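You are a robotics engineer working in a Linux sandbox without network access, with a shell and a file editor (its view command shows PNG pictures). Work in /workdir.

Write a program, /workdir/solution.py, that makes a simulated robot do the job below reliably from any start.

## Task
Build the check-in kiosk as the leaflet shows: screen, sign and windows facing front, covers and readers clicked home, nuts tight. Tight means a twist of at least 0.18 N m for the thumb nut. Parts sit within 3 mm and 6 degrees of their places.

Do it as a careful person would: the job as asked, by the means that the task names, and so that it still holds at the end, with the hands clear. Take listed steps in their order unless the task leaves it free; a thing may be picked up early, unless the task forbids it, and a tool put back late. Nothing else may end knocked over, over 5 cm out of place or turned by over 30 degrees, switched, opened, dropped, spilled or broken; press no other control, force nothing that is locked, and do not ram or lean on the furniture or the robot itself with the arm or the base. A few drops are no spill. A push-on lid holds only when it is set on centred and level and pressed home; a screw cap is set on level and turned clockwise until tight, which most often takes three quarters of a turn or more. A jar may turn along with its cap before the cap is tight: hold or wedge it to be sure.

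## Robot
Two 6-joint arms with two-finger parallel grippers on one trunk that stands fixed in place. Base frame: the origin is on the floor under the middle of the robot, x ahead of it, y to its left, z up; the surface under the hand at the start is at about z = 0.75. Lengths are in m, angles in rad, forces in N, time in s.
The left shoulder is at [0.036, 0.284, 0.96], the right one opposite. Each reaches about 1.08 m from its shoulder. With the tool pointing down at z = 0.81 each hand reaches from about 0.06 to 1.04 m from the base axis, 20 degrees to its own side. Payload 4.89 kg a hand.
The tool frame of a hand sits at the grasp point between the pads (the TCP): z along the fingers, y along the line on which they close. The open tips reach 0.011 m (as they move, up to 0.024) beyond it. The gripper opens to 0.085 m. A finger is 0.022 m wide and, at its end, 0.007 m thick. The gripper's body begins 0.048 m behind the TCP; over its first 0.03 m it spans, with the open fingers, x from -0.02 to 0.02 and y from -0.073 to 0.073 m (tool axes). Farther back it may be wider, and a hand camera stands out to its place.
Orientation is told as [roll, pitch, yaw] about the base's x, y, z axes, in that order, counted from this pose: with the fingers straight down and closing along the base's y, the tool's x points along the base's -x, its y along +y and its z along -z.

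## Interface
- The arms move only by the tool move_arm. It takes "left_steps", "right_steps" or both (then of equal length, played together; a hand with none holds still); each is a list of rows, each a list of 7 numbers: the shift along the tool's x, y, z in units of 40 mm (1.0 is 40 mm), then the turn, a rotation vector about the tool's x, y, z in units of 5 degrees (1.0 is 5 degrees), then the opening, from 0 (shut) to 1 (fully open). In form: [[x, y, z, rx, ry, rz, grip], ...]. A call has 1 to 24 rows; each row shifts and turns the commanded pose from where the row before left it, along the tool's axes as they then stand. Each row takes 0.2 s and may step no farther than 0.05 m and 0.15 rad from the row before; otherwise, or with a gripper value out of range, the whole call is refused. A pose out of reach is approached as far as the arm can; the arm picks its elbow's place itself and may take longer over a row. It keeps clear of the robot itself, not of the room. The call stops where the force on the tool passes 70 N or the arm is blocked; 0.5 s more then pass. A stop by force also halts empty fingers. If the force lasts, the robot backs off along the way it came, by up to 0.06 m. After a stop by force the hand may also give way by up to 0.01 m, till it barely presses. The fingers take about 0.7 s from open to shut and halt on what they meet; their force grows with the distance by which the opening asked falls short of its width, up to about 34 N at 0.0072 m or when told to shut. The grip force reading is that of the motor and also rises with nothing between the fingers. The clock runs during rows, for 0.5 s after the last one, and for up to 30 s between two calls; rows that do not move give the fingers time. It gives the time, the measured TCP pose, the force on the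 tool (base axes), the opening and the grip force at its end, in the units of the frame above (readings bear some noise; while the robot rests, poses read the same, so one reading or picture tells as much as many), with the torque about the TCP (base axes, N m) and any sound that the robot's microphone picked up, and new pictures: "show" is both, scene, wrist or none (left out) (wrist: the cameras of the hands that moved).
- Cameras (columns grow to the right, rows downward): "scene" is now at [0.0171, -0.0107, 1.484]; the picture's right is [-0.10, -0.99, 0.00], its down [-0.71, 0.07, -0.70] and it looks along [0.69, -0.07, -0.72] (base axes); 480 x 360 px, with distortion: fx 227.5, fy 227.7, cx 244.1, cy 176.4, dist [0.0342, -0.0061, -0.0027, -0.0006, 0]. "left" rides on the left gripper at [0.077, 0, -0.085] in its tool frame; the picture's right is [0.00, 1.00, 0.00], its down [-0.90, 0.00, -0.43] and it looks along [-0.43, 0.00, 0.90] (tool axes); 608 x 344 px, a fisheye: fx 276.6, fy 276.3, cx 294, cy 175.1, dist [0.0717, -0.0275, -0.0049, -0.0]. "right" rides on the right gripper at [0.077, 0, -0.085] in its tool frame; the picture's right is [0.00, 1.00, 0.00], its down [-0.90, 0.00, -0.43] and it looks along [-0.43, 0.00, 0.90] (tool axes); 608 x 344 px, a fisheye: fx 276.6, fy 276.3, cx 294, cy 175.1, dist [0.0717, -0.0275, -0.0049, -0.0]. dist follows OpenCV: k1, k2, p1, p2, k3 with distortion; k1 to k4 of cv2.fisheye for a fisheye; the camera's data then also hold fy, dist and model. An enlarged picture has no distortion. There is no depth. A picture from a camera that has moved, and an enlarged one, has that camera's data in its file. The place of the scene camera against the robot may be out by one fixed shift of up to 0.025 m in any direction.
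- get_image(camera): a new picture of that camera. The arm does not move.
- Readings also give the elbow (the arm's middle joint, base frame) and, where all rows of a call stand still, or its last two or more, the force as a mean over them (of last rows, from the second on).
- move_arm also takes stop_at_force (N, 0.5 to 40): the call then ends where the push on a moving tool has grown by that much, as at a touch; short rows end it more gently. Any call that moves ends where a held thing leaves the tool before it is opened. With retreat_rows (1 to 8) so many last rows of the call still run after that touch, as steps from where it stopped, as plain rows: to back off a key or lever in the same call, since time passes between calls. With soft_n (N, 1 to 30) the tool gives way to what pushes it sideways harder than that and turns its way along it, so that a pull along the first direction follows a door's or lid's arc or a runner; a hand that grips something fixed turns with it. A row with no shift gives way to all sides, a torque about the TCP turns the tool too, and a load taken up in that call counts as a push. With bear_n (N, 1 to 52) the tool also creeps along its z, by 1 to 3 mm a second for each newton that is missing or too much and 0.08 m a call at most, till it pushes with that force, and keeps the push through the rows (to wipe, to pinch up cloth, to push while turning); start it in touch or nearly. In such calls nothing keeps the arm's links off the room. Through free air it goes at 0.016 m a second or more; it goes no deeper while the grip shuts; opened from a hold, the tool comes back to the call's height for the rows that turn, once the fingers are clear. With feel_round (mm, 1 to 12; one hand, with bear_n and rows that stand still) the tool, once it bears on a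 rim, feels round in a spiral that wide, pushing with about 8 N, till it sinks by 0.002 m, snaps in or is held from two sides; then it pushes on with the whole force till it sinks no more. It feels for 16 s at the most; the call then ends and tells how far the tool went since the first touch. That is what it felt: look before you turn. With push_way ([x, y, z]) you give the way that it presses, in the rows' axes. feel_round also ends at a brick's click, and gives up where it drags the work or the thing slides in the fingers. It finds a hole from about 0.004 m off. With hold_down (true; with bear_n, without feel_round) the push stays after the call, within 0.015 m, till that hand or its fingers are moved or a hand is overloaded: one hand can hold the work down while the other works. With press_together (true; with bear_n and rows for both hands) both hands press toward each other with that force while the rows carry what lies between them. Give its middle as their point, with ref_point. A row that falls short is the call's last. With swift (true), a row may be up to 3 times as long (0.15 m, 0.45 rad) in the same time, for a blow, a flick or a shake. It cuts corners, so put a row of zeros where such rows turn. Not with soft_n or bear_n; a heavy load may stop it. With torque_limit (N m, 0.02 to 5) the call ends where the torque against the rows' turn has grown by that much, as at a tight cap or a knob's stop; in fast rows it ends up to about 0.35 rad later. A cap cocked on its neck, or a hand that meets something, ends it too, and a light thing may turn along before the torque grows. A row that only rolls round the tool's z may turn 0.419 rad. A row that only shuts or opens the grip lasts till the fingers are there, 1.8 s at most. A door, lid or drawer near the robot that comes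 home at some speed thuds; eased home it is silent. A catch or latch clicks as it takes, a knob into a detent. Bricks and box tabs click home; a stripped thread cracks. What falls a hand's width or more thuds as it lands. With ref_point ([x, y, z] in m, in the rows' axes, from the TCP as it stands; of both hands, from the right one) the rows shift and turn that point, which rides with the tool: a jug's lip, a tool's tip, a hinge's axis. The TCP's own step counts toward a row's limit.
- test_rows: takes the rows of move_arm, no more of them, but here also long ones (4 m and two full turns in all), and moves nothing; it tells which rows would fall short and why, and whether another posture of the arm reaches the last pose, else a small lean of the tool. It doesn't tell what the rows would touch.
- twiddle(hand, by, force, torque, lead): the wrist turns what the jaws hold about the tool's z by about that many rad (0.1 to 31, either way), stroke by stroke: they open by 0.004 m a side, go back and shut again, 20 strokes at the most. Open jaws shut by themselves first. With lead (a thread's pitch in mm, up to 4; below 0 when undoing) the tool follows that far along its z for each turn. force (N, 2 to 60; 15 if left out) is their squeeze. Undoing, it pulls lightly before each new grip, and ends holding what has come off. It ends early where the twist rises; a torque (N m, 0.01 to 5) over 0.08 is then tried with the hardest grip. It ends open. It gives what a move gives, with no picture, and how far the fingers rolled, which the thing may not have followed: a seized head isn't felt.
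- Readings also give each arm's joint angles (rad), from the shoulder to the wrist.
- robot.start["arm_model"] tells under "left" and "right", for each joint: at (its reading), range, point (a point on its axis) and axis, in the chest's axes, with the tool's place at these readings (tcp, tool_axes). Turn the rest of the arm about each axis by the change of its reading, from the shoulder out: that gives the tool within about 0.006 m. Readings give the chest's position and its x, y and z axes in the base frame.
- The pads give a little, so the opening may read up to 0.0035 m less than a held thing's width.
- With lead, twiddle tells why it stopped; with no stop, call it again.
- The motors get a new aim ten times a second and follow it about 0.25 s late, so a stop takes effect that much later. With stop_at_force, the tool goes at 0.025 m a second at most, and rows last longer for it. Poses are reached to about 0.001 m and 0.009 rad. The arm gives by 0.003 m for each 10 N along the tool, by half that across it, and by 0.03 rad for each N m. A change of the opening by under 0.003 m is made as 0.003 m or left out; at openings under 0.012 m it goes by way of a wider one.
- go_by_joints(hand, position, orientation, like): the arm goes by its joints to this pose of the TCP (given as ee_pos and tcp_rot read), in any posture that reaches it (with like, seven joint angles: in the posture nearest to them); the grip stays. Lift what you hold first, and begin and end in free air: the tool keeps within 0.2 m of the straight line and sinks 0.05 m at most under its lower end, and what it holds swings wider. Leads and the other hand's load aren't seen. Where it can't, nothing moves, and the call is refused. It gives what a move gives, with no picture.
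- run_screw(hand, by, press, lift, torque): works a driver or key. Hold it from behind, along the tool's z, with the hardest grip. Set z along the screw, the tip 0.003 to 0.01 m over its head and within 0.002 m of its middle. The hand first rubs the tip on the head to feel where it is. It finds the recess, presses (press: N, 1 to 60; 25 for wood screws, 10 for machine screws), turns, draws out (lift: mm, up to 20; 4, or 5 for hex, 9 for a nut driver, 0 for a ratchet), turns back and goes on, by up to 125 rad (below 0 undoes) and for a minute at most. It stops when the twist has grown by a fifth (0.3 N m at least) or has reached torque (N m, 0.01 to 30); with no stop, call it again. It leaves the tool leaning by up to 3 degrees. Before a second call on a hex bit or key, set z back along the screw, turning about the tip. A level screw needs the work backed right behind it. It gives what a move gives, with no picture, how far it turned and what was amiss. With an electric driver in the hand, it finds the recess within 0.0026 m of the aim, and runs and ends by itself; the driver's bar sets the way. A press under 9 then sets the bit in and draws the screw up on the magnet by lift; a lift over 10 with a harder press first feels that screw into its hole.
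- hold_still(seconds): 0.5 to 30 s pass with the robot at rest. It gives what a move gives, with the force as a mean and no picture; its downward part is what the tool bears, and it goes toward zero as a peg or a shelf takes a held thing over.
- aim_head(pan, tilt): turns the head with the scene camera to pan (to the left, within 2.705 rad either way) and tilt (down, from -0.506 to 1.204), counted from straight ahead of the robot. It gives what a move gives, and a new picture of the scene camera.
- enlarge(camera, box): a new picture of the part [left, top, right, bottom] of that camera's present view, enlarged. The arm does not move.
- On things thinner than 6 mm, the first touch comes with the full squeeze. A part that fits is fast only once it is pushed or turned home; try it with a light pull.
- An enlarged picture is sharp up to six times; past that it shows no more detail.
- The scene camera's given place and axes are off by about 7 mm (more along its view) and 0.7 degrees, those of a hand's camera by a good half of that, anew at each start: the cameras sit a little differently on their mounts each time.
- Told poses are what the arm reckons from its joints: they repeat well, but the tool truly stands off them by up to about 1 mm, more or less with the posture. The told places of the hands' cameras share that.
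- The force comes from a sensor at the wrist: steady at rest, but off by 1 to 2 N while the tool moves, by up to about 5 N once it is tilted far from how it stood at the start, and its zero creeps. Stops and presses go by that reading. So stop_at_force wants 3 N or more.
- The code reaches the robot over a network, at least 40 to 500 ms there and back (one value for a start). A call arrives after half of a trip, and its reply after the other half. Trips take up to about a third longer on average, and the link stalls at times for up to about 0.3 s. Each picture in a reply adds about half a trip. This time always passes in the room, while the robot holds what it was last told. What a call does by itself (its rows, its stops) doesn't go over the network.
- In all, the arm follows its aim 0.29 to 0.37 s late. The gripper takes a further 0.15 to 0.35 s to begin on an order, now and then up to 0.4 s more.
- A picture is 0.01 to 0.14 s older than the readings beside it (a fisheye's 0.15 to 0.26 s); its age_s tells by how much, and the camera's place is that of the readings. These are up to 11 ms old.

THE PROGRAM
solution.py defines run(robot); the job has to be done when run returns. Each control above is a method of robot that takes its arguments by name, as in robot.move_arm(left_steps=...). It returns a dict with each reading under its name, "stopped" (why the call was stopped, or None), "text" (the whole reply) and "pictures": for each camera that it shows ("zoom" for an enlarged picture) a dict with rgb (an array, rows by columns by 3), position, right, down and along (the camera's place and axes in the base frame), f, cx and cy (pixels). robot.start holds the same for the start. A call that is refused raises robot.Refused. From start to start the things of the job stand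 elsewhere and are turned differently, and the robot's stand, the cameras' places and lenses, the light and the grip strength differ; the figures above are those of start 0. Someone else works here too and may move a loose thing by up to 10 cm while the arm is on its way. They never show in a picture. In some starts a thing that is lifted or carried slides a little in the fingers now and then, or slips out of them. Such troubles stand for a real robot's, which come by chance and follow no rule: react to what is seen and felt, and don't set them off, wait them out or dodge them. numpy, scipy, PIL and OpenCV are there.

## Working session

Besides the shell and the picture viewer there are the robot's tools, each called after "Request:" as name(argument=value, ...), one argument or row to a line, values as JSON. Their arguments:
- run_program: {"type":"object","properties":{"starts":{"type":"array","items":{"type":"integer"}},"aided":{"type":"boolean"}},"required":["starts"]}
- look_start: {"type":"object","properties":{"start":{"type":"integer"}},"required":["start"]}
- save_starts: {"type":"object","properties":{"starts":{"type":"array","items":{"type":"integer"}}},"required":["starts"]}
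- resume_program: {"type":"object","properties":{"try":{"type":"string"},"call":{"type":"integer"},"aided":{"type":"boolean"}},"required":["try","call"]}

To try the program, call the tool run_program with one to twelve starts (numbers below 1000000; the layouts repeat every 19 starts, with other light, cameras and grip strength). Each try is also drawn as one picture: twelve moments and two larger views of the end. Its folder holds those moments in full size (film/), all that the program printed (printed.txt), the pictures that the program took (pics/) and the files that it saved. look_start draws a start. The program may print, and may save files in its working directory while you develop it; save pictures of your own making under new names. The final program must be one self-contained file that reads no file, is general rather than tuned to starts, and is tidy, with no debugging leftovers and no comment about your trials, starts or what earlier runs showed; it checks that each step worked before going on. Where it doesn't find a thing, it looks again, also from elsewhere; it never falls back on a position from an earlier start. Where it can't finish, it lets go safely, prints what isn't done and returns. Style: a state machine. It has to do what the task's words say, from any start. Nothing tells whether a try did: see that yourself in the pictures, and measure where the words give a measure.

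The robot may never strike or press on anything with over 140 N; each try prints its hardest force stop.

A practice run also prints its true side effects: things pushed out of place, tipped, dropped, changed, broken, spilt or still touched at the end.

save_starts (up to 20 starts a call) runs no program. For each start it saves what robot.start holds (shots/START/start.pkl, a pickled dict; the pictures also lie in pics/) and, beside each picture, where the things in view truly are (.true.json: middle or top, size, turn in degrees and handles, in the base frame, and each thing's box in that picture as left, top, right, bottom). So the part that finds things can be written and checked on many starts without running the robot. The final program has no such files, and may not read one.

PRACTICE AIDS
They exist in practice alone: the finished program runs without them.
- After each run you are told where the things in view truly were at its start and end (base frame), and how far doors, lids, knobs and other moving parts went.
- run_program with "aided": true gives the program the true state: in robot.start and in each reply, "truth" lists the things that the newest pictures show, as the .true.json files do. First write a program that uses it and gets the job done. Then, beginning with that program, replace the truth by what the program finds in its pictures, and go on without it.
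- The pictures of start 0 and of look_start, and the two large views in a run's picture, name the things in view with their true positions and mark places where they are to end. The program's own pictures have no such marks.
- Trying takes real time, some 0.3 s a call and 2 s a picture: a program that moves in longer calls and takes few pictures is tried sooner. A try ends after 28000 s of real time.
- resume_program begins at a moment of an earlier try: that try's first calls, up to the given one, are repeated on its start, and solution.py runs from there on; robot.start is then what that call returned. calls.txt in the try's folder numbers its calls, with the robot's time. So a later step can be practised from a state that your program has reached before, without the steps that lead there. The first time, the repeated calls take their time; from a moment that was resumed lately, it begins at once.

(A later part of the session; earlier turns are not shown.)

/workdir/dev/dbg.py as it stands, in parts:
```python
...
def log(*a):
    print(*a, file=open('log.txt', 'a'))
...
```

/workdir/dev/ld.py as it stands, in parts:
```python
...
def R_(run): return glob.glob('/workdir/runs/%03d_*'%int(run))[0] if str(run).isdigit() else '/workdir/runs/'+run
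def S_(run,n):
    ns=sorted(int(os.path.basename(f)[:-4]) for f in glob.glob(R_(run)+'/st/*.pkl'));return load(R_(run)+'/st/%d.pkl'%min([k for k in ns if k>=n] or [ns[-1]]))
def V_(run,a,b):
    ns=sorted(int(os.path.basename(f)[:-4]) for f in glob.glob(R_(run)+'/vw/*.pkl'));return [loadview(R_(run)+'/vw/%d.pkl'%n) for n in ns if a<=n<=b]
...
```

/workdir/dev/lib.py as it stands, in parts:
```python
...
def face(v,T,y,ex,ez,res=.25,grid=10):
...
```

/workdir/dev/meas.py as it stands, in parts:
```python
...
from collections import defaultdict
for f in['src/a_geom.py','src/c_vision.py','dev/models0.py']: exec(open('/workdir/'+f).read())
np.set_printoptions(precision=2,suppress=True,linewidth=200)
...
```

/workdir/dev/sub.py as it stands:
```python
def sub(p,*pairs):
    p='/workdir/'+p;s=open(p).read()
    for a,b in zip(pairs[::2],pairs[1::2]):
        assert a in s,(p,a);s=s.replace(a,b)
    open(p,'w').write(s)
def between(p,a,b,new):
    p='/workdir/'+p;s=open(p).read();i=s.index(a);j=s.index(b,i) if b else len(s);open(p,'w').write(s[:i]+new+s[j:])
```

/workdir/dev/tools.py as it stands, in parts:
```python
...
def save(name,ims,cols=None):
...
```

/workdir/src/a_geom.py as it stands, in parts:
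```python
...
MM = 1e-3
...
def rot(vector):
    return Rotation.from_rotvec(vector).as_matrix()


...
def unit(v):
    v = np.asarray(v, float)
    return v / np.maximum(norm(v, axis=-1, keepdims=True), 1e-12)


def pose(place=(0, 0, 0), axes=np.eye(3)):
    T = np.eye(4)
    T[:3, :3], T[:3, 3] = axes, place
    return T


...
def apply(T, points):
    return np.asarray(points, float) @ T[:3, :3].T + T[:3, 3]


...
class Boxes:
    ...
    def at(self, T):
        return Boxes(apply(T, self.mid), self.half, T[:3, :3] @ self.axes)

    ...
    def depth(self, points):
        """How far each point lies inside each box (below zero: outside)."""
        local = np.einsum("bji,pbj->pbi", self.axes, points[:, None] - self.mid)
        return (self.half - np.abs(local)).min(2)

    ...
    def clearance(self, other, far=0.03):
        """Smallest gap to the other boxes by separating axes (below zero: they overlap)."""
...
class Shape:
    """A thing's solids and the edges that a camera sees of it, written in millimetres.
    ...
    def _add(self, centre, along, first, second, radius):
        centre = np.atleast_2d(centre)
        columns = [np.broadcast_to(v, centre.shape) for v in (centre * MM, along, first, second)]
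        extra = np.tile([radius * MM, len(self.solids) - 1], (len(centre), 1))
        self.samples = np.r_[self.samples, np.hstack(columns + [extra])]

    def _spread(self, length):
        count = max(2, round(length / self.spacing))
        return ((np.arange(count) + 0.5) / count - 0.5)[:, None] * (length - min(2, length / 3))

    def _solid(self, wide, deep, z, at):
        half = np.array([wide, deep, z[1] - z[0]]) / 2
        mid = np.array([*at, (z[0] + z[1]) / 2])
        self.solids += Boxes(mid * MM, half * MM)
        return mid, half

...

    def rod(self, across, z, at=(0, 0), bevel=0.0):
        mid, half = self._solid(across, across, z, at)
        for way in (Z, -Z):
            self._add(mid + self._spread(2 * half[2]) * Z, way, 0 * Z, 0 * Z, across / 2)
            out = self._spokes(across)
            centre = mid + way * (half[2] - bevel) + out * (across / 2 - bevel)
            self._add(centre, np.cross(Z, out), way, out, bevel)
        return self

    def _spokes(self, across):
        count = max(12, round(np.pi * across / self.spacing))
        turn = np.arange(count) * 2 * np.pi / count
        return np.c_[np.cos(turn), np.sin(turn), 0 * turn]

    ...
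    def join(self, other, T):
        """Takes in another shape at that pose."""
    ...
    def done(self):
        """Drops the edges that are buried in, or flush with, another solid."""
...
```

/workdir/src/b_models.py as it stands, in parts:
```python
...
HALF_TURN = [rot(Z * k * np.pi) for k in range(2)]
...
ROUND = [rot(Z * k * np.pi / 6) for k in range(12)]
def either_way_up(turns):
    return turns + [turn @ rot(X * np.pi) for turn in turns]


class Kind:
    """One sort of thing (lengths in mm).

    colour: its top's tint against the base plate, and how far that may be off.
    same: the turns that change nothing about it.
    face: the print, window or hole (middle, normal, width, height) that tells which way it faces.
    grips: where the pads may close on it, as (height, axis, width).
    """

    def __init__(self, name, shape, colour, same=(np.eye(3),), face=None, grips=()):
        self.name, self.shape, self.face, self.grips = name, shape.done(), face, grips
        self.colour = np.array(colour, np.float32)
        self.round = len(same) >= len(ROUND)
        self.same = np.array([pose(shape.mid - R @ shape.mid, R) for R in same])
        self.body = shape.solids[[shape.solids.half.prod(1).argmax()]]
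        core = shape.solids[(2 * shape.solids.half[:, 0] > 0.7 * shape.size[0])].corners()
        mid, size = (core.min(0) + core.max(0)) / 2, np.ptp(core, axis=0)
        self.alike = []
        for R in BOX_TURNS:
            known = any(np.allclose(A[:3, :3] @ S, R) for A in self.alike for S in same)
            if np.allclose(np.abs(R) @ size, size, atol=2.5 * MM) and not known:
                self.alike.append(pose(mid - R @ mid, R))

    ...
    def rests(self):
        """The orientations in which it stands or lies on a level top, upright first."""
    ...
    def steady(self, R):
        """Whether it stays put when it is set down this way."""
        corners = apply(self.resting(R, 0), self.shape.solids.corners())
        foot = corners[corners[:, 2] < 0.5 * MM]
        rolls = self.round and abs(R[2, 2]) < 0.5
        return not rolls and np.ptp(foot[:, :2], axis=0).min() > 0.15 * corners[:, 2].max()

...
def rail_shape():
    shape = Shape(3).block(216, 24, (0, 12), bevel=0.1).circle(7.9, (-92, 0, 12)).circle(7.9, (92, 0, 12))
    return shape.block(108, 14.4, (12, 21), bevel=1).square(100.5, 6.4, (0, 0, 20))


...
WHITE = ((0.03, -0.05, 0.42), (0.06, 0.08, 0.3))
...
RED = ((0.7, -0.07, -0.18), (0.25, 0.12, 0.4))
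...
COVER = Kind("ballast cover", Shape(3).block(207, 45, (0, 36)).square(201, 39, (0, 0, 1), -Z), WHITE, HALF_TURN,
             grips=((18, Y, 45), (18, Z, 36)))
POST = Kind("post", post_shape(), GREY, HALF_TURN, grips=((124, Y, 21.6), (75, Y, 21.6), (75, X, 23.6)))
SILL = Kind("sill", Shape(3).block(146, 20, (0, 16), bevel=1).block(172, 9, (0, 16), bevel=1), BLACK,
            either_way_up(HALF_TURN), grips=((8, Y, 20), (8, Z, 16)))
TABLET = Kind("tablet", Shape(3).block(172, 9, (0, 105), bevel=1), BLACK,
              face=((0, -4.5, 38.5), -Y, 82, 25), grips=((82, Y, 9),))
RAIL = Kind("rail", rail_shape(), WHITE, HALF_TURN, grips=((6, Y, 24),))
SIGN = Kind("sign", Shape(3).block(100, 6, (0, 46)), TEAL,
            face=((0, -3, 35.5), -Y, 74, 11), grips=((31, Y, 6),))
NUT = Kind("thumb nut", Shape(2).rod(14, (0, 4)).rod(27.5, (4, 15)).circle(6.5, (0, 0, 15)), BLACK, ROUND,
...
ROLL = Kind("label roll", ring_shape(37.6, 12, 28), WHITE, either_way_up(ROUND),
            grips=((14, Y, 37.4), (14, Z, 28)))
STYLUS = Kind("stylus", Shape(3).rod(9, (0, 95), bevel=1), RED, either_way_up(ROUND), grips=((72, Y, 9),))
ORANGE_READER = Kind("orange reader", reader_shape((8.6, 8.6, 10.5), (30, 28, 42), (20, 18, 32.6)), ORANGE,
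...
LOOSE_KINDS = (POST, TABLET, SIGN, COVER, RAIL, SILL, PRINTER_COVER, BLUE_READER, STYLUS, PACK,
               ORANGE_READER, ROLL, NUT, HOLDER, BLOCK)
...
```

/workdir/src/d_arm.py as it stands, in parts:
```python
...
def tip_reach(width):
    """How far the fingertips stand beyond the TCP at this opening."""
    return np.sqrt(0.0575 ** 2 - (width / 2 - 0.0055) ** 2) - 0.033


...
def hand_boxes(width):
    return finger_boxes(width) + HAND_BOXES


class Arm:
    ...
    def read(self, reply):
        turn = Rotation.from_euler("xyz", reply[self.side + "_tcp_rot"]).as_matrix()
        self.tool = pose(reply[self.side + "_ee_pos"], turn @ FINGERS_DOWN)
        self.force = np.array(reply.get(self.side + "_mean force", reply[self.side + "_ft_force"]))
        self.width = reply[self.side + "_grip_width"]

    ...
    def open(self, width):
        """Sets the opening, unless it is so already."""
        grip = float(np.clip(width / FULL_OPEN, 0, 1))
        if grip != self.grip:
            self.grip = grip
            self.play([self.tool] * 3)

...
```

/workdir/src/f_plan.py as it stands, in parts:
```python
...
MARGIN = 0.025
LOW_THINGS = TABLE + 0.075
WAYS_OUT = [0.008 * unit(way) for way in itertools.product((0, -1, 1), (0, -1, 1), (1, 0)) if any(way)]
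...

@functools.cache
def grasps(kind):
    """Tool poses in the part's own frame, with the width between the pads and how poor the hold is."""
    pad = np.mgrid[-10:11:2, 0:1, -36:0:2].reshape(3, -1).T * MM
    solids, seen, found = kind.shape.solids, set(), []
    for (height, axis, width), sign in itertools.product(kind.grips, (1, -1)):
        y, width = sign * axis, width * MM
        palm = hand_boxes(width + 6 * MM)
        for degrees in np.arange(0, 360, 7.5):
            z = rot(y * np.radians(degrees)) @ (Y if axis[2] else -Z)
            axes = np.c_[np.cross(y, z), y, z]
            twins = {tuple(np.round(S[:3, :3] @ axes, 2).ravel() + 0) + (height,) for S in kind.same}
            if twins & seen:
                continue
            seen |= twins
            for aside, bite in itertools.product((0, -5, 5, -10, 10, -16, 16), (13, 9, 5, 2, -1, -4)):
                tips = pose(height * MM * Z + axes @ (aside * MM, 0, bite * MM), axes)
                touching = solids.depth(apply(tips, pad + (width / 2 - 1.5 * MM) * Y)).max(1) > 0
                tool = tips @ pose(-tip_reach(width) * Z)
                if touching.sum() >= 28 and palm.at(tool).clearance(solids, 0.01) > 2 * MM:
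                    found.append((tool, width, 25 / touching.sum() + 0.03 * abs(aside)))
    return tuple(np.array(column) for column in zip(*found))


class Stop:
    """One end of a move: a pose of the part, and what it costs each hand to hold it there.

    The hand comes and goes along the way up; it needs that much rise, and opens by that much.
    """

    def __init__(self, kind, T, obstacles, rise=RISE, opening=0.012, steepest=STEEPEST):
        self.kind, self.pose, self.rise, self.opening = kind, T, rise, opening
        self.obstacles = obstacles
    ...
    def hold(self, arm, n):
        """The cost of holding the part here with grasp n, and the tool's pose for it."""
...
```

```bash
cd /workdir; sed -n 332,392p src/g_task.py; cat dev/ld.py dev/sub.py dev/lib.py show.py dev/tx.sh; ls runs; ls dev; free -m; nproc
```

```text
        bench, helper = self.bench, self.arm.other
        if self.parked(helper):
            return []
        view = helper.look(target, norm(self.thing.kind.shape.size) / 2 + 0.05)
        poses = around(bench.base, target, view.pose[:3, :3].T, (6, 6, 0.5), (0.5, 0.5, 0.25))
        seen = fit(bench.kiosk, hunt(bench.kiosk, poses, [view], 0.4, screens), [view], (1.5, 1.5, 1, 1), screens,
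                   belief((2, 2, 2, 0.3, 0.3, 0.3)))
        view.tool = bench.base @ inv(seen) @ view.tool
        return [view]

    def bring_helper(self):
        """Takes the other hand's camera to a new side from which it sees the held part well."""
        arm, helper, shape = self.arm, self.arm.other, self.thing.kind.shape
        tool = self.target(self.place.depth + 15 * MM)
        middle = apply(tool @ self.held, shape.mid)
        screens = self.bench.obstacles(self.thing).grown(5 * MM) + arm.body(tool)
        used = unit(apply(helper.tool, CAMERA[:3, 3]) - middle) * (not self.parked(helper))
        sides = [side for side in telling_sides(shape, tool @ self.held, tool, screens) if side @ used < 0.85]
        obstacles = self.obstacles(helper)
        for roll in range(0, 360, 20 if self.place.kind is NUT else 360):
            obstacles += arm.body(self.target(0) @ turned(Z, roll))
        self.take_up(helper, middle - 0.01 * Z, sides, obstacles)

    def align(self):
        arm, bench, place, shape = self.arm, self.bench, self.place, self.thing.kind.shape
        self.bring_helper()
        wide = 25 * MM, 0.14, (3, 3, 1, 0.1, 0.1, 2)
        close = 12 * MM, norm(shape.size[:2]) / 2 + 0.03, (1, 1, 0.2, 0.05, 0.05, 0.2)
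        for count, (above, radius, spread) in enumerate([wide] + [close] * 3):
            if arm.go(self.target(place.depth + above), step=0.01)["stopped"] or not self.holding():
                return State.BACK_OUT
            entry = apply(bench.base @ place.pose, (place.depth + above) * Z)
            view, load, before = arm.look(entry, radius), self.load(arm).at(arm.tool), self.held
            bench.base = fit(bench.kiosk, bench.base, [view], (3, 2, 1.5, 1, 1), load, belief(spread))
            if agreement(bench.kiosk, bench.base, [view], load)[0] < 0.3:
                return State.FIND_BASE
            self.follow([view] + self.second_view((entry + apply(arm.tool @ self.held, shape.mid)) / 2, load))
            if count and shape.travel(before, self.held) < 2.5 * MM:
                break
        arm.go(self.target(place.depth + 4 * MM), step=0.004, rest=3)
        self.free, arm.heard = arm.force, ""
        return State.THREAD if place.ends else State.ENTER

    def enter(self):
        arm, place = self.arm, self.place
        arm.go(self.target(place.depth - 3.5 * MM), step=0.001, rest=3)
        if arm.force[2] - self.free[2] > 3 and self.holding():
            arm.play([arm.tool] * 2, bear_n=8, feel_round=3, push_way=self.down())
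        if self.height() > place.depth - 2 * MM:
            return State.BACK_OUT
        return State.TIGHTEN if place.kind is NUT else State.PRESS

    def poised(self, x, y, z):
        """The tool pose that holds a long part off its entry by x, and by y and z at either end (mm)."""
        place = self.place
        entry = shifted(self.bench.base @ place.pose, place.depth * Z)
        axes = rot(swing(X, np.array([2 * place.ends[0], y[1] - y[0], z[1] - z[0]])))
        return entry @ pose(np.array([x, np.mean(y), np.mean(z)]) * MM, axes) @ inv(entry) @ self.target(place.depth)

    def dips(self, above, *below):
        """Whether the part sinks to these poses without meeting anything; if not, it is raised again."""
exec(open('/workdir/dev/lib.py').read());exec(open('/workdir/dev/dbg.py').read())
def R_(run): return glob.glob('/workdir/runs/%03d_*'%int(run))[0] if str(run).isdigit() else '/workdir/runs/'+run
def S_(run,n):
    ns=sorted(int(os.path.basename(f)[:-4]) for f in glob.glob(R_(run)+'/st/*.pkl'));return load(R_(run)+'/st/%d.pkl'%min([k for k in ns if k>=n] or [ns[-1]]))
def V_(run,a,b):
    ns=sorted(int(os.path.basename(f)[:-4]) for f in glob.glob(R_(run)+'/vw/*.pkl'));return [loadview(R_(run)+'/vw/%d.pkl'%n) for n in ns if a<=n<=b]
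def show(run,a,b,size=500,cols=3,plain=False,gain=1.5):
    ims=[]
    for v in V_(run,a,b):
        n=int(os.path.basename(v.file)[:-4]);job,st=S_(run,n);items=[]
        if job.thing is not None: items.append((job.thing.kind.shape,v.tool@job.held if job.held is not None else job.thing.pose))
        if job.bench.base is not None: items.append((job.bench.kiosk,job.bench.base))
        im=draw(v,[] if plain else items,gain,size);cv2.putText(im,str(n),(5,15),0,.5,(255,255,0));ims.append(im)
    save('a',ims,min(cols,len(ims)))
NAMES={PACK:'power pack',BLOCK:'ballast block',POST:'frame post',SILL:'tablet sill',TABLET:'check-in tablet',RAIL:'frame rail',SIGN:'header sign',ROLL:'label roll',HOLDER:'stylus holder',STYLUS:'stylus',COVER:'ballast cover',NUT:'thumb nut'}
def err(kind,T,truth):
    m=apply(T,kind.shape.mid);ts=[t for t in truth or [] if t['name']==NAMES.get(kind)];tilt=np.degrees(np.arccos(np.abs(T[2,:3]).max()))
    if not ts: return 'tilt %.1f'%tilt
    t=min(ts,key=lambda t:norm(m-t['centre']));return '%s tilt %.1f/%d yaw %.1f'%(((m-t['centre'])*1e3).round(1),tilt,t['tilt'],(np.degrees(heading(T))-t['yaw']+45)%90-45)
def states(run,name):
    ns=sorted(int(os.path.basename(f)[:-4]) for f in glob.glob(R_(run)+'/st/*.pkl'));L=[l.split() for l in open(R_(run)+('/log.txt' if os.path.exists(R_(run)+'/log.txt') else '/printed.txt')) if l[0].isdigit()]
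    return [(int(a[0]),int(b[0])) for a,b in zip(L,L[1:]) if a[1]==name]
def sub(p,*pairs):
    p='/workdir/'+p;s=open(p).read()
    for a,b in zip(pairs[::2],pairs[1::2]):
        assert a in s,(p,a);s=s.replace(a,b)
    open(p,'w').write(s)
def between(p,a,b,new):
    p='/workdir/'+p;s=open(p).read();i=s.index(a);j=s.index(b,i) if b else len(s);open(p,'w').write(s[:i]+new+s[j:])
import sys,pickle,glob,os,time; sys.path.insert(0,'/workdir/dev')
from tools import save,ortho
from collections import defaultdict
for f in sorted(glob.glob('/workdir/src/*.py')): exec(compile(open(f).read(),f,'exec'))
np.set_printoptions(precision=3,suppress=True,linewidth=200)
def draw(v,items,gain=1.3,size=None):
    im=np.clip(v.rgb*float(gain),0,255).astype('u1')
    for k,(shape,T) in enumerate(items):
        pts,_,_=shape.outline(apply(inv(T),v.pose[:3,3]));P=apply(T,pts);P=P[v.shows(P)]
        for u in v.project(P)[0]: cv2.circle(im,tuple(np.round(u*8).astype(int)),9,[(0,255,0),(255,0,255),(0,255,255)][k%3],-1,cv2.LINE_AA,3)
    return im if size is None else cv2.resize(im,(size,size),interpolation=cv2.INTER_AREA)
def drawboxes(im,v,B,col=(255,255,0)):
    C=B.corners().reshape(-1,8,3)
    for c in C:
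        u=v.project(c)[0]
        for i in range(8):
            for b in(1,2,4):
                if not i&b: cv2.line(im,tuple(np.round(u[i]).astype(int)),tuple(np.round(u[i|b]).astype(int)),col,1,cv2.LINE_AA)
    return im
def loadviews(f):
    d=pickle.load(open(f,'rb'));M={'left':Camera(),'right':Camera()};V=defaultdict(list)
    for p in d['views']:
        fb=finger_boxes(p['w']);fb.half+=.002
        v=View(p,p['tool'],M[p['side']],fb.at(p['tool']));v.p=p;v.side=p['side'];V[p['tag']].append(v)
    return V,M,d['truth']
def loadall(st):
    V,M,truth=loadviews(f'runs/008_start{st}/pics.pkl');cal=pickle.load(open(f'runs/008_start{st}/cal.pkl','rb'))
    for s in M: M[s].mount,M[s].plate,B=cal[s]
    return V,M,truth,loadbench(st)
KINDS={k.name:k for k in LOOSE_KINDS}
def loadbench(st):
    d=pickle.load(open(f'runs/008_start{st}/bench.pkl','rb'));b=Bench();b.base=d['base'];b.fixtures=Boxes(*d['fix'])
    b.loose=[Thing(KINDS[n],T) for n,T in d['loose']];b.boards=[Thing(KINDS[n],T) for n,T in d['boards']]
    return b
def crop(v,p,r,size=150,items=()):
    u,d=v.project(p[None]);k=size/(2*r*v.f/d[0]);A=np.array([[k,0,size/2-k*u[0,0]],[0,k,size/2-k*u[0,1]]])
    im=cv2.warpAffine(np.clip(v.rgb*1.3,0,255).astype('u1'),A,(size,size),flags=cv2.INTER_CUBIC if k>1 else cv2.INTER_LINEAR)
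    for j,(shape,T) in enumerate(items):
        pts,_,_=shape.outline(apply(inv(T),v.pose[:3,3]));P=apply(T,pts);P=P[v.shows(P)]
        for q in v.project(P)[0]: cv2.circle(im,tuple(np.round((A[:,:2]@q+A[:,2])*8).astype(int)),7,[(0,255,0),(255,0,255)][j%2],-1,cv2.LINE_AA,3)
    return im
def face(v,T,y,ex,ez,res=.25,grid=10):
    gx,gz=np.meshgrid(np.arange(ex[0],ex[1],res),np.arange(ez[1],ez[0],-res));P=apply(T,np.stack([gx,0*gx+y,gz],-1)*MM);u,_=v.project(P)
    im=cv2.remap(np.clip(v.rgb*1.6,0,255).astype('u1'),u[...,0].astype('f4'),u[...,1].astype('f4'),cv2.INTER_CUBIC)
    for x in range(-200,200,grid):
        k=int((x-ex[0])/res)
        if 0<=k<im.shape[1]: im[::4,k]=(255,255,0)
        k=int((ez[1]-x)/res)
        if 0<=k<im.shape[0]: im[k,::4]=(255,255,0);cv2.putText(im,str(x),(0,k),0,.35,(255,255,0))
    return im
def dims(shape,items,reaches=(2,1.5,1.5,1,1),fix=(),weight=None):
    """items: [(T, views, others)] ; fits each pose and the shared face places"""
    import copy;shape=copy.deepcopy(shape)
    c,al,n1,n2,r,ow=shape._columns();corner=c+(n1+n2)*r[:,None];keys={};cols=np.full((len(c),3),-1);dirs=np.tile(np.eye(3),(len(c),1,1))
    for i in range(len(c)):
        mark=(n1[i]==n2[i]).all() and n1[i].any()
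        rod=not n1[i].any() or np.abs(al[i]).max()<0.9999 or (np.abs(n2[i]).max()<0.9999)
        if rod: continue
        for k in range(3):
            if abs(al[i,k])<0.01: cols[i,k]=keys.setdefault((int(ow[i]),'m' if mark else 'b','xyz'[k],round(corner[i,k]*1e3,2)),len(keys))
    Ts=[T for T,_,_ in items];m=6*len(Ts);n=m+len(keys);x=np.zeros(n)
    for reach in reaches:
        H=np.zeros((n,n));g=np.zeros(n)
        for j,(_,views,others) in enumerate(items):
            T=Ts[j]
            for v,pts,nrm,found,st,idx in matches(shape,T,views,reach*MM,others):
                P=apply(T,pts);e,way=v.misses(P,nrm,found);J=np.zeros((len(e),n));J[:,6*j:6*j+3]=way;J[:,6*j+3:6*j+6]=np.cross(P-T[:3,3],way);wl=way@T[:3,:3]
                for k in range(3):
                    ok=cols[idx,k]>=0;J[np.flatnonzero(ok),m+cols[idx,k][ok]]=wl[ok,k]
                w=st/(1+(e/(0.3*reach*MM))**2)**2/(0.1*MM+.3*v.project(P)[1]/v.f)**2;H+=J.T@(J*w[:,None]);g+=J.T@(w*e)
        pr=np.r_[np.ones(m),np.full(len(keys),1/(1*MM)**2)]
        for k,i in keys.items():
            if k in fix: pr[m+i]=1e14
        g[m:]-=pr[m:]*x[m:];d=np.linalg.solve(H+np.diag(pr),g);x+=d
        Ts=[pose(T[:3,3]+d[6*j:6*j+3],rot(d[6*j+3:6*j+6])@T[:3,:3]) for j,T in enumerate(Ts)]
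        for k in range(3):
            ok=cols[:,k]>=0;shape.samples[ok,k]+=d[m+cols[ok,k]]
    out=defaultdict(list)
    for k,i in sorted(keys.items()):
        if H[m+i,m+i]>3/(0.3*MM)**2: out[k[:2]].append('%s %g>%.2f'%(k[2],k[3],k[3]+x[m+i]*1e3))
    for k,v in out.items(): print('  ',k[0],k[1],' | '.join(v))
    return Ts
def closeups():
    V=defaultdict(list);MR,ML=pickle.load(open('dev/mounts1.pkl','rb'));NOM=pose([0.077,0,-0.0837],CAMERA[:3,:3]);c=Camera();c.mount=NOM@MR;l=Camera();l.mount=NOM@ML
    for p in pickle.load(open('runs/005_start1/pics.pkl','rb')):
        V[p['tag']].append(View(p,p['tool'],l if p['tag'] in('lboard','post','postfoot','sill','rail','sign','lbase') else c,finger_boxes(p['w']).at(p['tool'])))
    return V
class Mock:
    def __init__(s,st): s.start=pickle.load(open(f'shots/{int(st)%19}/start.pkl','rb'))
def mockarms(st):
    r=Mock(st);R=Arm(r,'right');L=Arm(r,'left');R.other=L;L.other=R;R.tool=R.parked;L.tool=L.parked;return [R,L]
exec(open('/workdir/dev/ld.py').read())
a=sys.argv[1:];show(a[0],int(a[1]),int(a[2]),*map(int,a[3:]))
awk -v a="#$2" -v b="#$(($3+1))" '$1==a{p=1} $1==b{p=0} p' /workdir/runs/$1/texts.txt | grep -v -E "^(${4:-zzz}_|truth|chest|head pan|.*elbow|.*joint ang)" | cut -c1-400
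002_start0
003_start1
004_start1
005_start1
006_start1
006_start15
008_start0
008_start1
008_start11
008_start12
008_start15
008_start16
008_start18
008_start2
008_start3
008_start4
008_start7
008_start9
009_start1
010_start1
011_start1
012_start1
013_start1
014_start1
015_start1
016_start1
017_start1
018_start1
019_start0
019_start2
019_start3
019_start7
020_start2
021_start11
021_start12
021_start15
021_start16
021_start18
021_start4
021_start5
021_start6
021_start8
021_start9
022_start11
022_start4
022_start5
022_start6
022_start8
022_start9
023_start5
dbg.py
e1.py
e2.py
e3.py
e4.py
exp_lib.py
ld.py
lib.py
m1.py
m2.py
m3.py
meas.py
models0.py
mounts1.pkl
replay.py
sub.py
t1.py
t2.py
t3.py
t4.py
tools.py
tx.sh
x.py
               total        used        free      shared  buff/cache   available
Mem:            3984         372        3107          13         745        3612
Swap:              0           0           0
2
```

```bash
cd /workdir; ls -t v | head; cat > /tmp/s1.py <<'EOF'
exec(open('/workdir/dev/ld.py').read())
for run in ('022_start4','022_start6'):
    L=[l.strip() for l in open(R_(run)+'/log.txt')]
    i=[k for k,l in enumerate(L) if '==== stylus t' in l][0]
    print('\n'.join(L[i:i+30]))
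EOF
OMP_NUM_THREADS=1 python /tmp/s1.py
```

```text
a.png
b.png
scenes1.png
scenes0.png
s0_right.png
s0_left.png
s0_scene.png
663 NEXT ==== stylus t=1736 real=1191 cpu=153
663 LOOK [-0.6  0.4 -0.6] [-0.3  0.6 31.7]
669 PLAN right cost 1.0 w 9 tilt 0 0 final True
669 APPROACH [ 0.  -0.   0.1] [ 0.  -0.  -3.8]
672 GRASP
676 CARRY
follow 0.65>0.66/44 0.65>0.67/66 [-0.2  0.   0.1] [ 0.  -0.1  0. ] kiosk 0.74/335 0.74/379
follow 0.71>0.78/39 0.65>0.65/65 [-0.1  0.2 -0.1] [-0.  -0.2 -0. ] kiosk 0.55/40 0.73/384
677 ALIGN  base [-0.3  0.1 -0.8] [-0.1  0.1 -0. ]
#686 move  h=33.5 F=[ 0.4 -0.2 -0.9] M=[0.   0.05 0.02] w=8.7
685 ENTER
#687 move stop_at_force=8 h=2.3 F=[ 0.9 -0.4 -1.4] M=[0.04 0.1  0.03] w=8.7
#688 move bear_n=4 h=1.2 F=[ 0.5 -0.8  4.2] M=[0.05 0.1  0.02] w=8.7
686 PRESS
688 RELEASE
in_place True [-0.5 -0.3 -0.2] [-0.2 -0.2  0. ]
690 CHECK  base [ 0.3  0.1 -0. ] [-0.   0.   0.1]
693 NEXT
693 FINISH
670 NEXT ==== stylus t=1707 real=1170 cpu=159
670 LOOK [ 0.5 -1.2 -1.9] [ -0.3  -0.2 -32.1]
675 PLAN right cost 0.7 w 9 tilt 7 7 final True
675 APPROACH [-0.   0.1  0.2] [-0.   0.  -3.8]
678 GRASP
682 CARRY
follow 0.53>0.65/27 0.63>0.67/41 [ 0.2 -0.3 -1.2] [0.  0.2 0. ] kiosk 0.75/425 0.72/267
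follow 0.50>0.61/20 0.49>0.65/41 [-0.4  0.2 -0.1] [ 0.  -0.1  0. ] kiosk 0.66/95 0.74/255
684 ALIGN  base [ 0.2  0.8 -0.4] [ 0.   0.  -0.1]
#693 move  h=33.1 F=[ 0.8 -0.3 -0.2] M=[0.05 0.09 0.  ] w=8.9
692 ENTER
#694 move stop_at_force=8 h=1.5 F=[ 0.2 -0.4 -0.2] M=[0.07 0.01 0.  ] w=8.9
#695 move bear_n=4 h=0.5 F=[ 0.2 -0.2  2.7] M=[ 0.    0.08 -0.02] w=8.9
693 PRESS
695 RELEASE
in_place True [ 0.3  0.2 -0.7] [-0.1  0.1 -0. ]
697 CHECK  base [ 0.6 -0.4  0.1] [-0.   0.  -0.3]
700 NEXT
700 FINISH
```

```bash
cd /workdir; cat > /tmp/s2.py <<'EOF'
exec(open('/workdir/dev/ld.py').read())
ims=[]
for run,a,b in (('022_start4',677,685),('022_start6',684,692)):
    for v in V_(run,a,b):
        n=int(os.path.basename(v.file)[:-4]);job,st=S_(run,n)
        if v.camera.side==job.arm.side: own=v; continue
        T=own.tool@job.held
        d=v.pose[:3,3]-T[:3,3];d[2]=0;y=-unit(d);z=T[:3,2];x=unit(np.cross(y,z));y=np.cross(z,x)
        F=pose(T[:3,3],np.c_[x,y,z])
        ims.append(face(v,F,0,(-15,15),(-12,108),res=.16,grid=5))
save('a',ims,len(ims))
EOF
OMP_NUM_THREADS=1 python /tmp/s2.py
```

```text
(no output)
```

View /workdir/v/a.png

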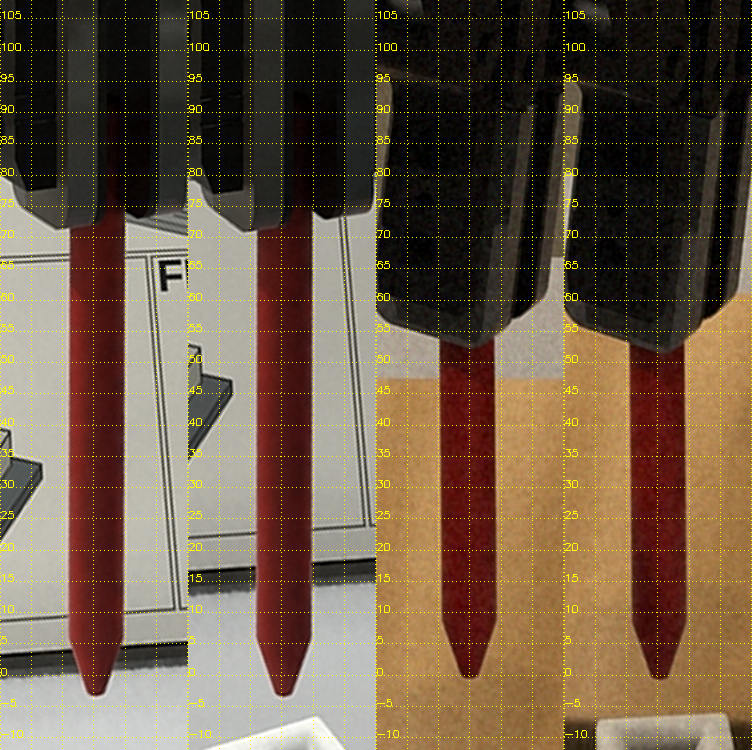

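```bash
cd /workdir; cp -r src /tmp/src_before_handover; cat > /tmp/e1.py <<'EOF'
exec(open('/workdir/dev/sub.py').read())
sub('src/a_geom.py',
'''        extra = np.tile([radius * MM, len(self.solids) - 1], (len(centre), 1))
''','''        extra = np.ones((len(centre), 1)) * np.c_[radius * MM, 0 * radius + len(self.solids) - 1]
''')
between('src/a_geom.py','    def rod(','    def _spokes','''    def rod(self, across, z, at=(0, 0), bevel=0.0, taper=0.0):
        mid, half = self._solid(across, across, z, at)
        heights = self._spread(2 * half[2])
        radii = across / 2 - 0.3 * np.maximum(taper - half[2] - heights[:, 0], 0)
        for way, radius in ((Z, across / 2), (-Z, across / 2 - 0.3 * taper)):
            self._add(mid + heights * Z, way, 0 * Z, 0 * Z, radii)
            out = self._spokes(2 * radius)
            centre = mid + way * (half[2] - bevel) + out * (radius - bevel)
            self._add(centre, np.cross(Z, out), way, out, bevel)
        return self

''')
sub('src/b_models.py',
'''    grips: where the pads may close on it, as (height, axis, width).
''','''    grips: where the pads may close on it, as (height, axis, width).
    aside: how far from the middle of its length it may also be carried.
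''',
'''face=None, grips=()):
        self.name, self.shape, self.face, self.grips = name, shape.done(), face, grips
''','''face=None, grips=(), aside=()):
        self.name, self.shape, self.face = name, shape.done(), face
        self.grips = [(x, *grip) for x in (0, *aside, *np.negative(aside)) for grip in grips]
''',
'rolls = self.round and abs(R[2, 2]) < 0.5','rolls = self in (ROLL, STYLUS) and abs(R[2, 2]) < 0.5',
'grips=((18, Y, 45), (18, Z, 36)))','grips=((18, Y, 45), (18, Z, 36)), aside=(65,))',
'grips=((8, Y, 20), (8, Z, 16)))','grips=((8, Y, 20), (8, Z, 16)), aside=(50,))',
'grips=((82, Y, 9),))','grips=((82, Y, 9), (23, Y, 9)), aside=(55,))',
'RAIL = Kind("rail", rail_shape(), WHITE, HALF_TURN, grips=((6, Y, 24),))','RAIL = Kind("rail", rail_shape(), WHITE, HALF_TURN, grips=((6, Y, 24), (10.5, Z, 21), (6, Z, 12)), aside=(40, 72))',
'grips=((31, Y, 6),))','grips=((31, Y, 6), (23, Z, 46)), aside=(32,))',
'Shape(3).rod(9, (0, 95), bevel=1), RED, either_way_up(ROUND),','Shape(2).rod(9, (0, 95), bevel=1, taper=9.5), RED, ROUND,')

between('src/f_plan.py','@functools.cache','class Stop:','''@functools.cache
def grasps(kind):
    """Tool poses in the part's own frame, with the width between the pads and how poor the hold is."""
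    pad = np.mgrid[-10:11:2, 0:1, -36:0:2].reshape(3, -1).T * MM
    solids, seen, found = kind.shape.solids, set(), []
    for (along, height, axis, width), sign in itertools.product(kind.grips, (1, -1)):
        y, width, centre = sign * axis, width * MM, np.array([along, 0, height]) * MM
        palm, holds = hand_boxes(width + 6 * MM), []
        for degrees in np.arange(0, 360, 15 if along else 7.5):
            z = rot(y * np.radians(degrees)) @ (Y if axis[2] else -Z)
            axes = np.c_[np.cross(y, z), y, z]
            twins = {tuple(np.round(S @ pose(centre, axes), 3).ravel() + 0) for S in kind.same}
            if twins & seen:
                continue
            seen |= twins
            for aside, bite in itertools.product((0, -5, 5, -10, 10, -16, 16), (13, 9, 5, 2, -1, -4)):
                tips = pose(centre + axes @ (aside * MM, 0, bite * MM), axes)
                touching = min((solids.depth(apply(tips, pad + side * (width / 2 - 1.5 * MM))).max(1) > 0).sum()
                               for side in (Y, -Y))
                tool = tips @ pose(-tip_reach(width) * Z)
                if touching > 12 and palm.at(tool).clearance(solids, 0.01) > 2 * MM:
                    holds.append((touching, tool, width, 25 / touching + 0.03 * abs(aside) + OFF_CENTRE * bool(along)))
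        enough = min(28, 0.45 * max((hold[0] for hold in holds), default=0))
        found += [hold[1:] for hold in holds if hold[0] >= enough]
    return tuple(np.array(column) for column in zip(*found))


''')
sub('src/f_plan.py','LOW_THINGS =','BACK_OFF = 0.06\nOFF_CENTRE = 1.5\nLOW_THINGS =')
EOF
python /tmp/e1.py; cat > /tmp/t.py <<'EOF'
exec(open('/workdir/dev/ld.py').read())
for k in LOOSE_KINDS:
    t=time.time();g=grasps(k);print(k.name,len(g[0]),'%.1fs'%(time.time()-t),sorted(set(g[1].round(4))),np.percentile(g[2],[0,50,100]).round(2),len(k.alike),[int(k.steady(R)) for R in k.rests()])
EOF
OMP_NUM_THREADS=1 python /tmp/t.py
```

```text
post 3848 2.2s [np.float64(0.0216), np.float64(0.0236)] [0.13 0.65 1.37] 4 [0, 1, 1, 0]
tablet 6240 2.5s [np.float64(0.009)] [0.13 1.78 2.36] 4 [0, 1, 1, 0]
sign 10550 2.3s [np.float64(0.006), np.float64(0.046)] [0.13 0.99 2.91] 4 [0, 1, 1, 0]
ballast cover 5266 1.3s [np.float64(0.036), np.float64(0.045)] [0.13 1.71 2.87] 2 [1, 1, 1]
rail 5822 3.9s [np.float64(0.012), np.float64(0.021), np.float64(0.024)] [0.23 1.97 2.87] 2 [1, 1, 1]
sill 2433 0.9s [np.float64(0.016), np.float64(0.02)] [0.17 1.75 2.87] 1 [1, 1]
printer cover 8064 1.3s [np.float64(0.051)] [0.13 0.46 1.37] 8 [1, 1, 1, 1, 1, 1]
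blue reader 7726 1.8s [np.float64(0.024), np.float64(0.044)] [0.13 0.53 1.37] 4 [0, 1, 1, 1, 1, 1]
stylus 1086 0.3s [np.float64(0.009)] [0.29 0.76 1.34] 2 [0, 0, 0]
power pack 2910 0.5s [np.float64(0.028), np.float64(0.03), np.float64(0.062)] [0.13 0.52 1.37] 2 [1, 1, 1]
orange reader 7872 1.8s [np.float64(0.028), np.float64(0.03)] [0.14 0.53 1.37] 8 [1, 1, 1, 1, 1, 1]
label roll 1146 0.2s [np.float64(0.028), np.float64(0.0374)] [0.14 0.55 1.37] 1 [1, 0]
thumb nut 1054 0.5s [np.float64(0.015), np.float64(0.0274)] [0.33 0.75 1.39] 2 [1, 1, 1]
stylus holder 1784 0.3s [np.float64(0.022)] [0.13 0.59 1.37] 2 [1, 1, 1]
ballast block 2910 0.5s [np.float64(0.028), np.float64(0.03), np.float64(0.05)] [0.13 0.53 1.37] 2 [1, 1, 1]
```

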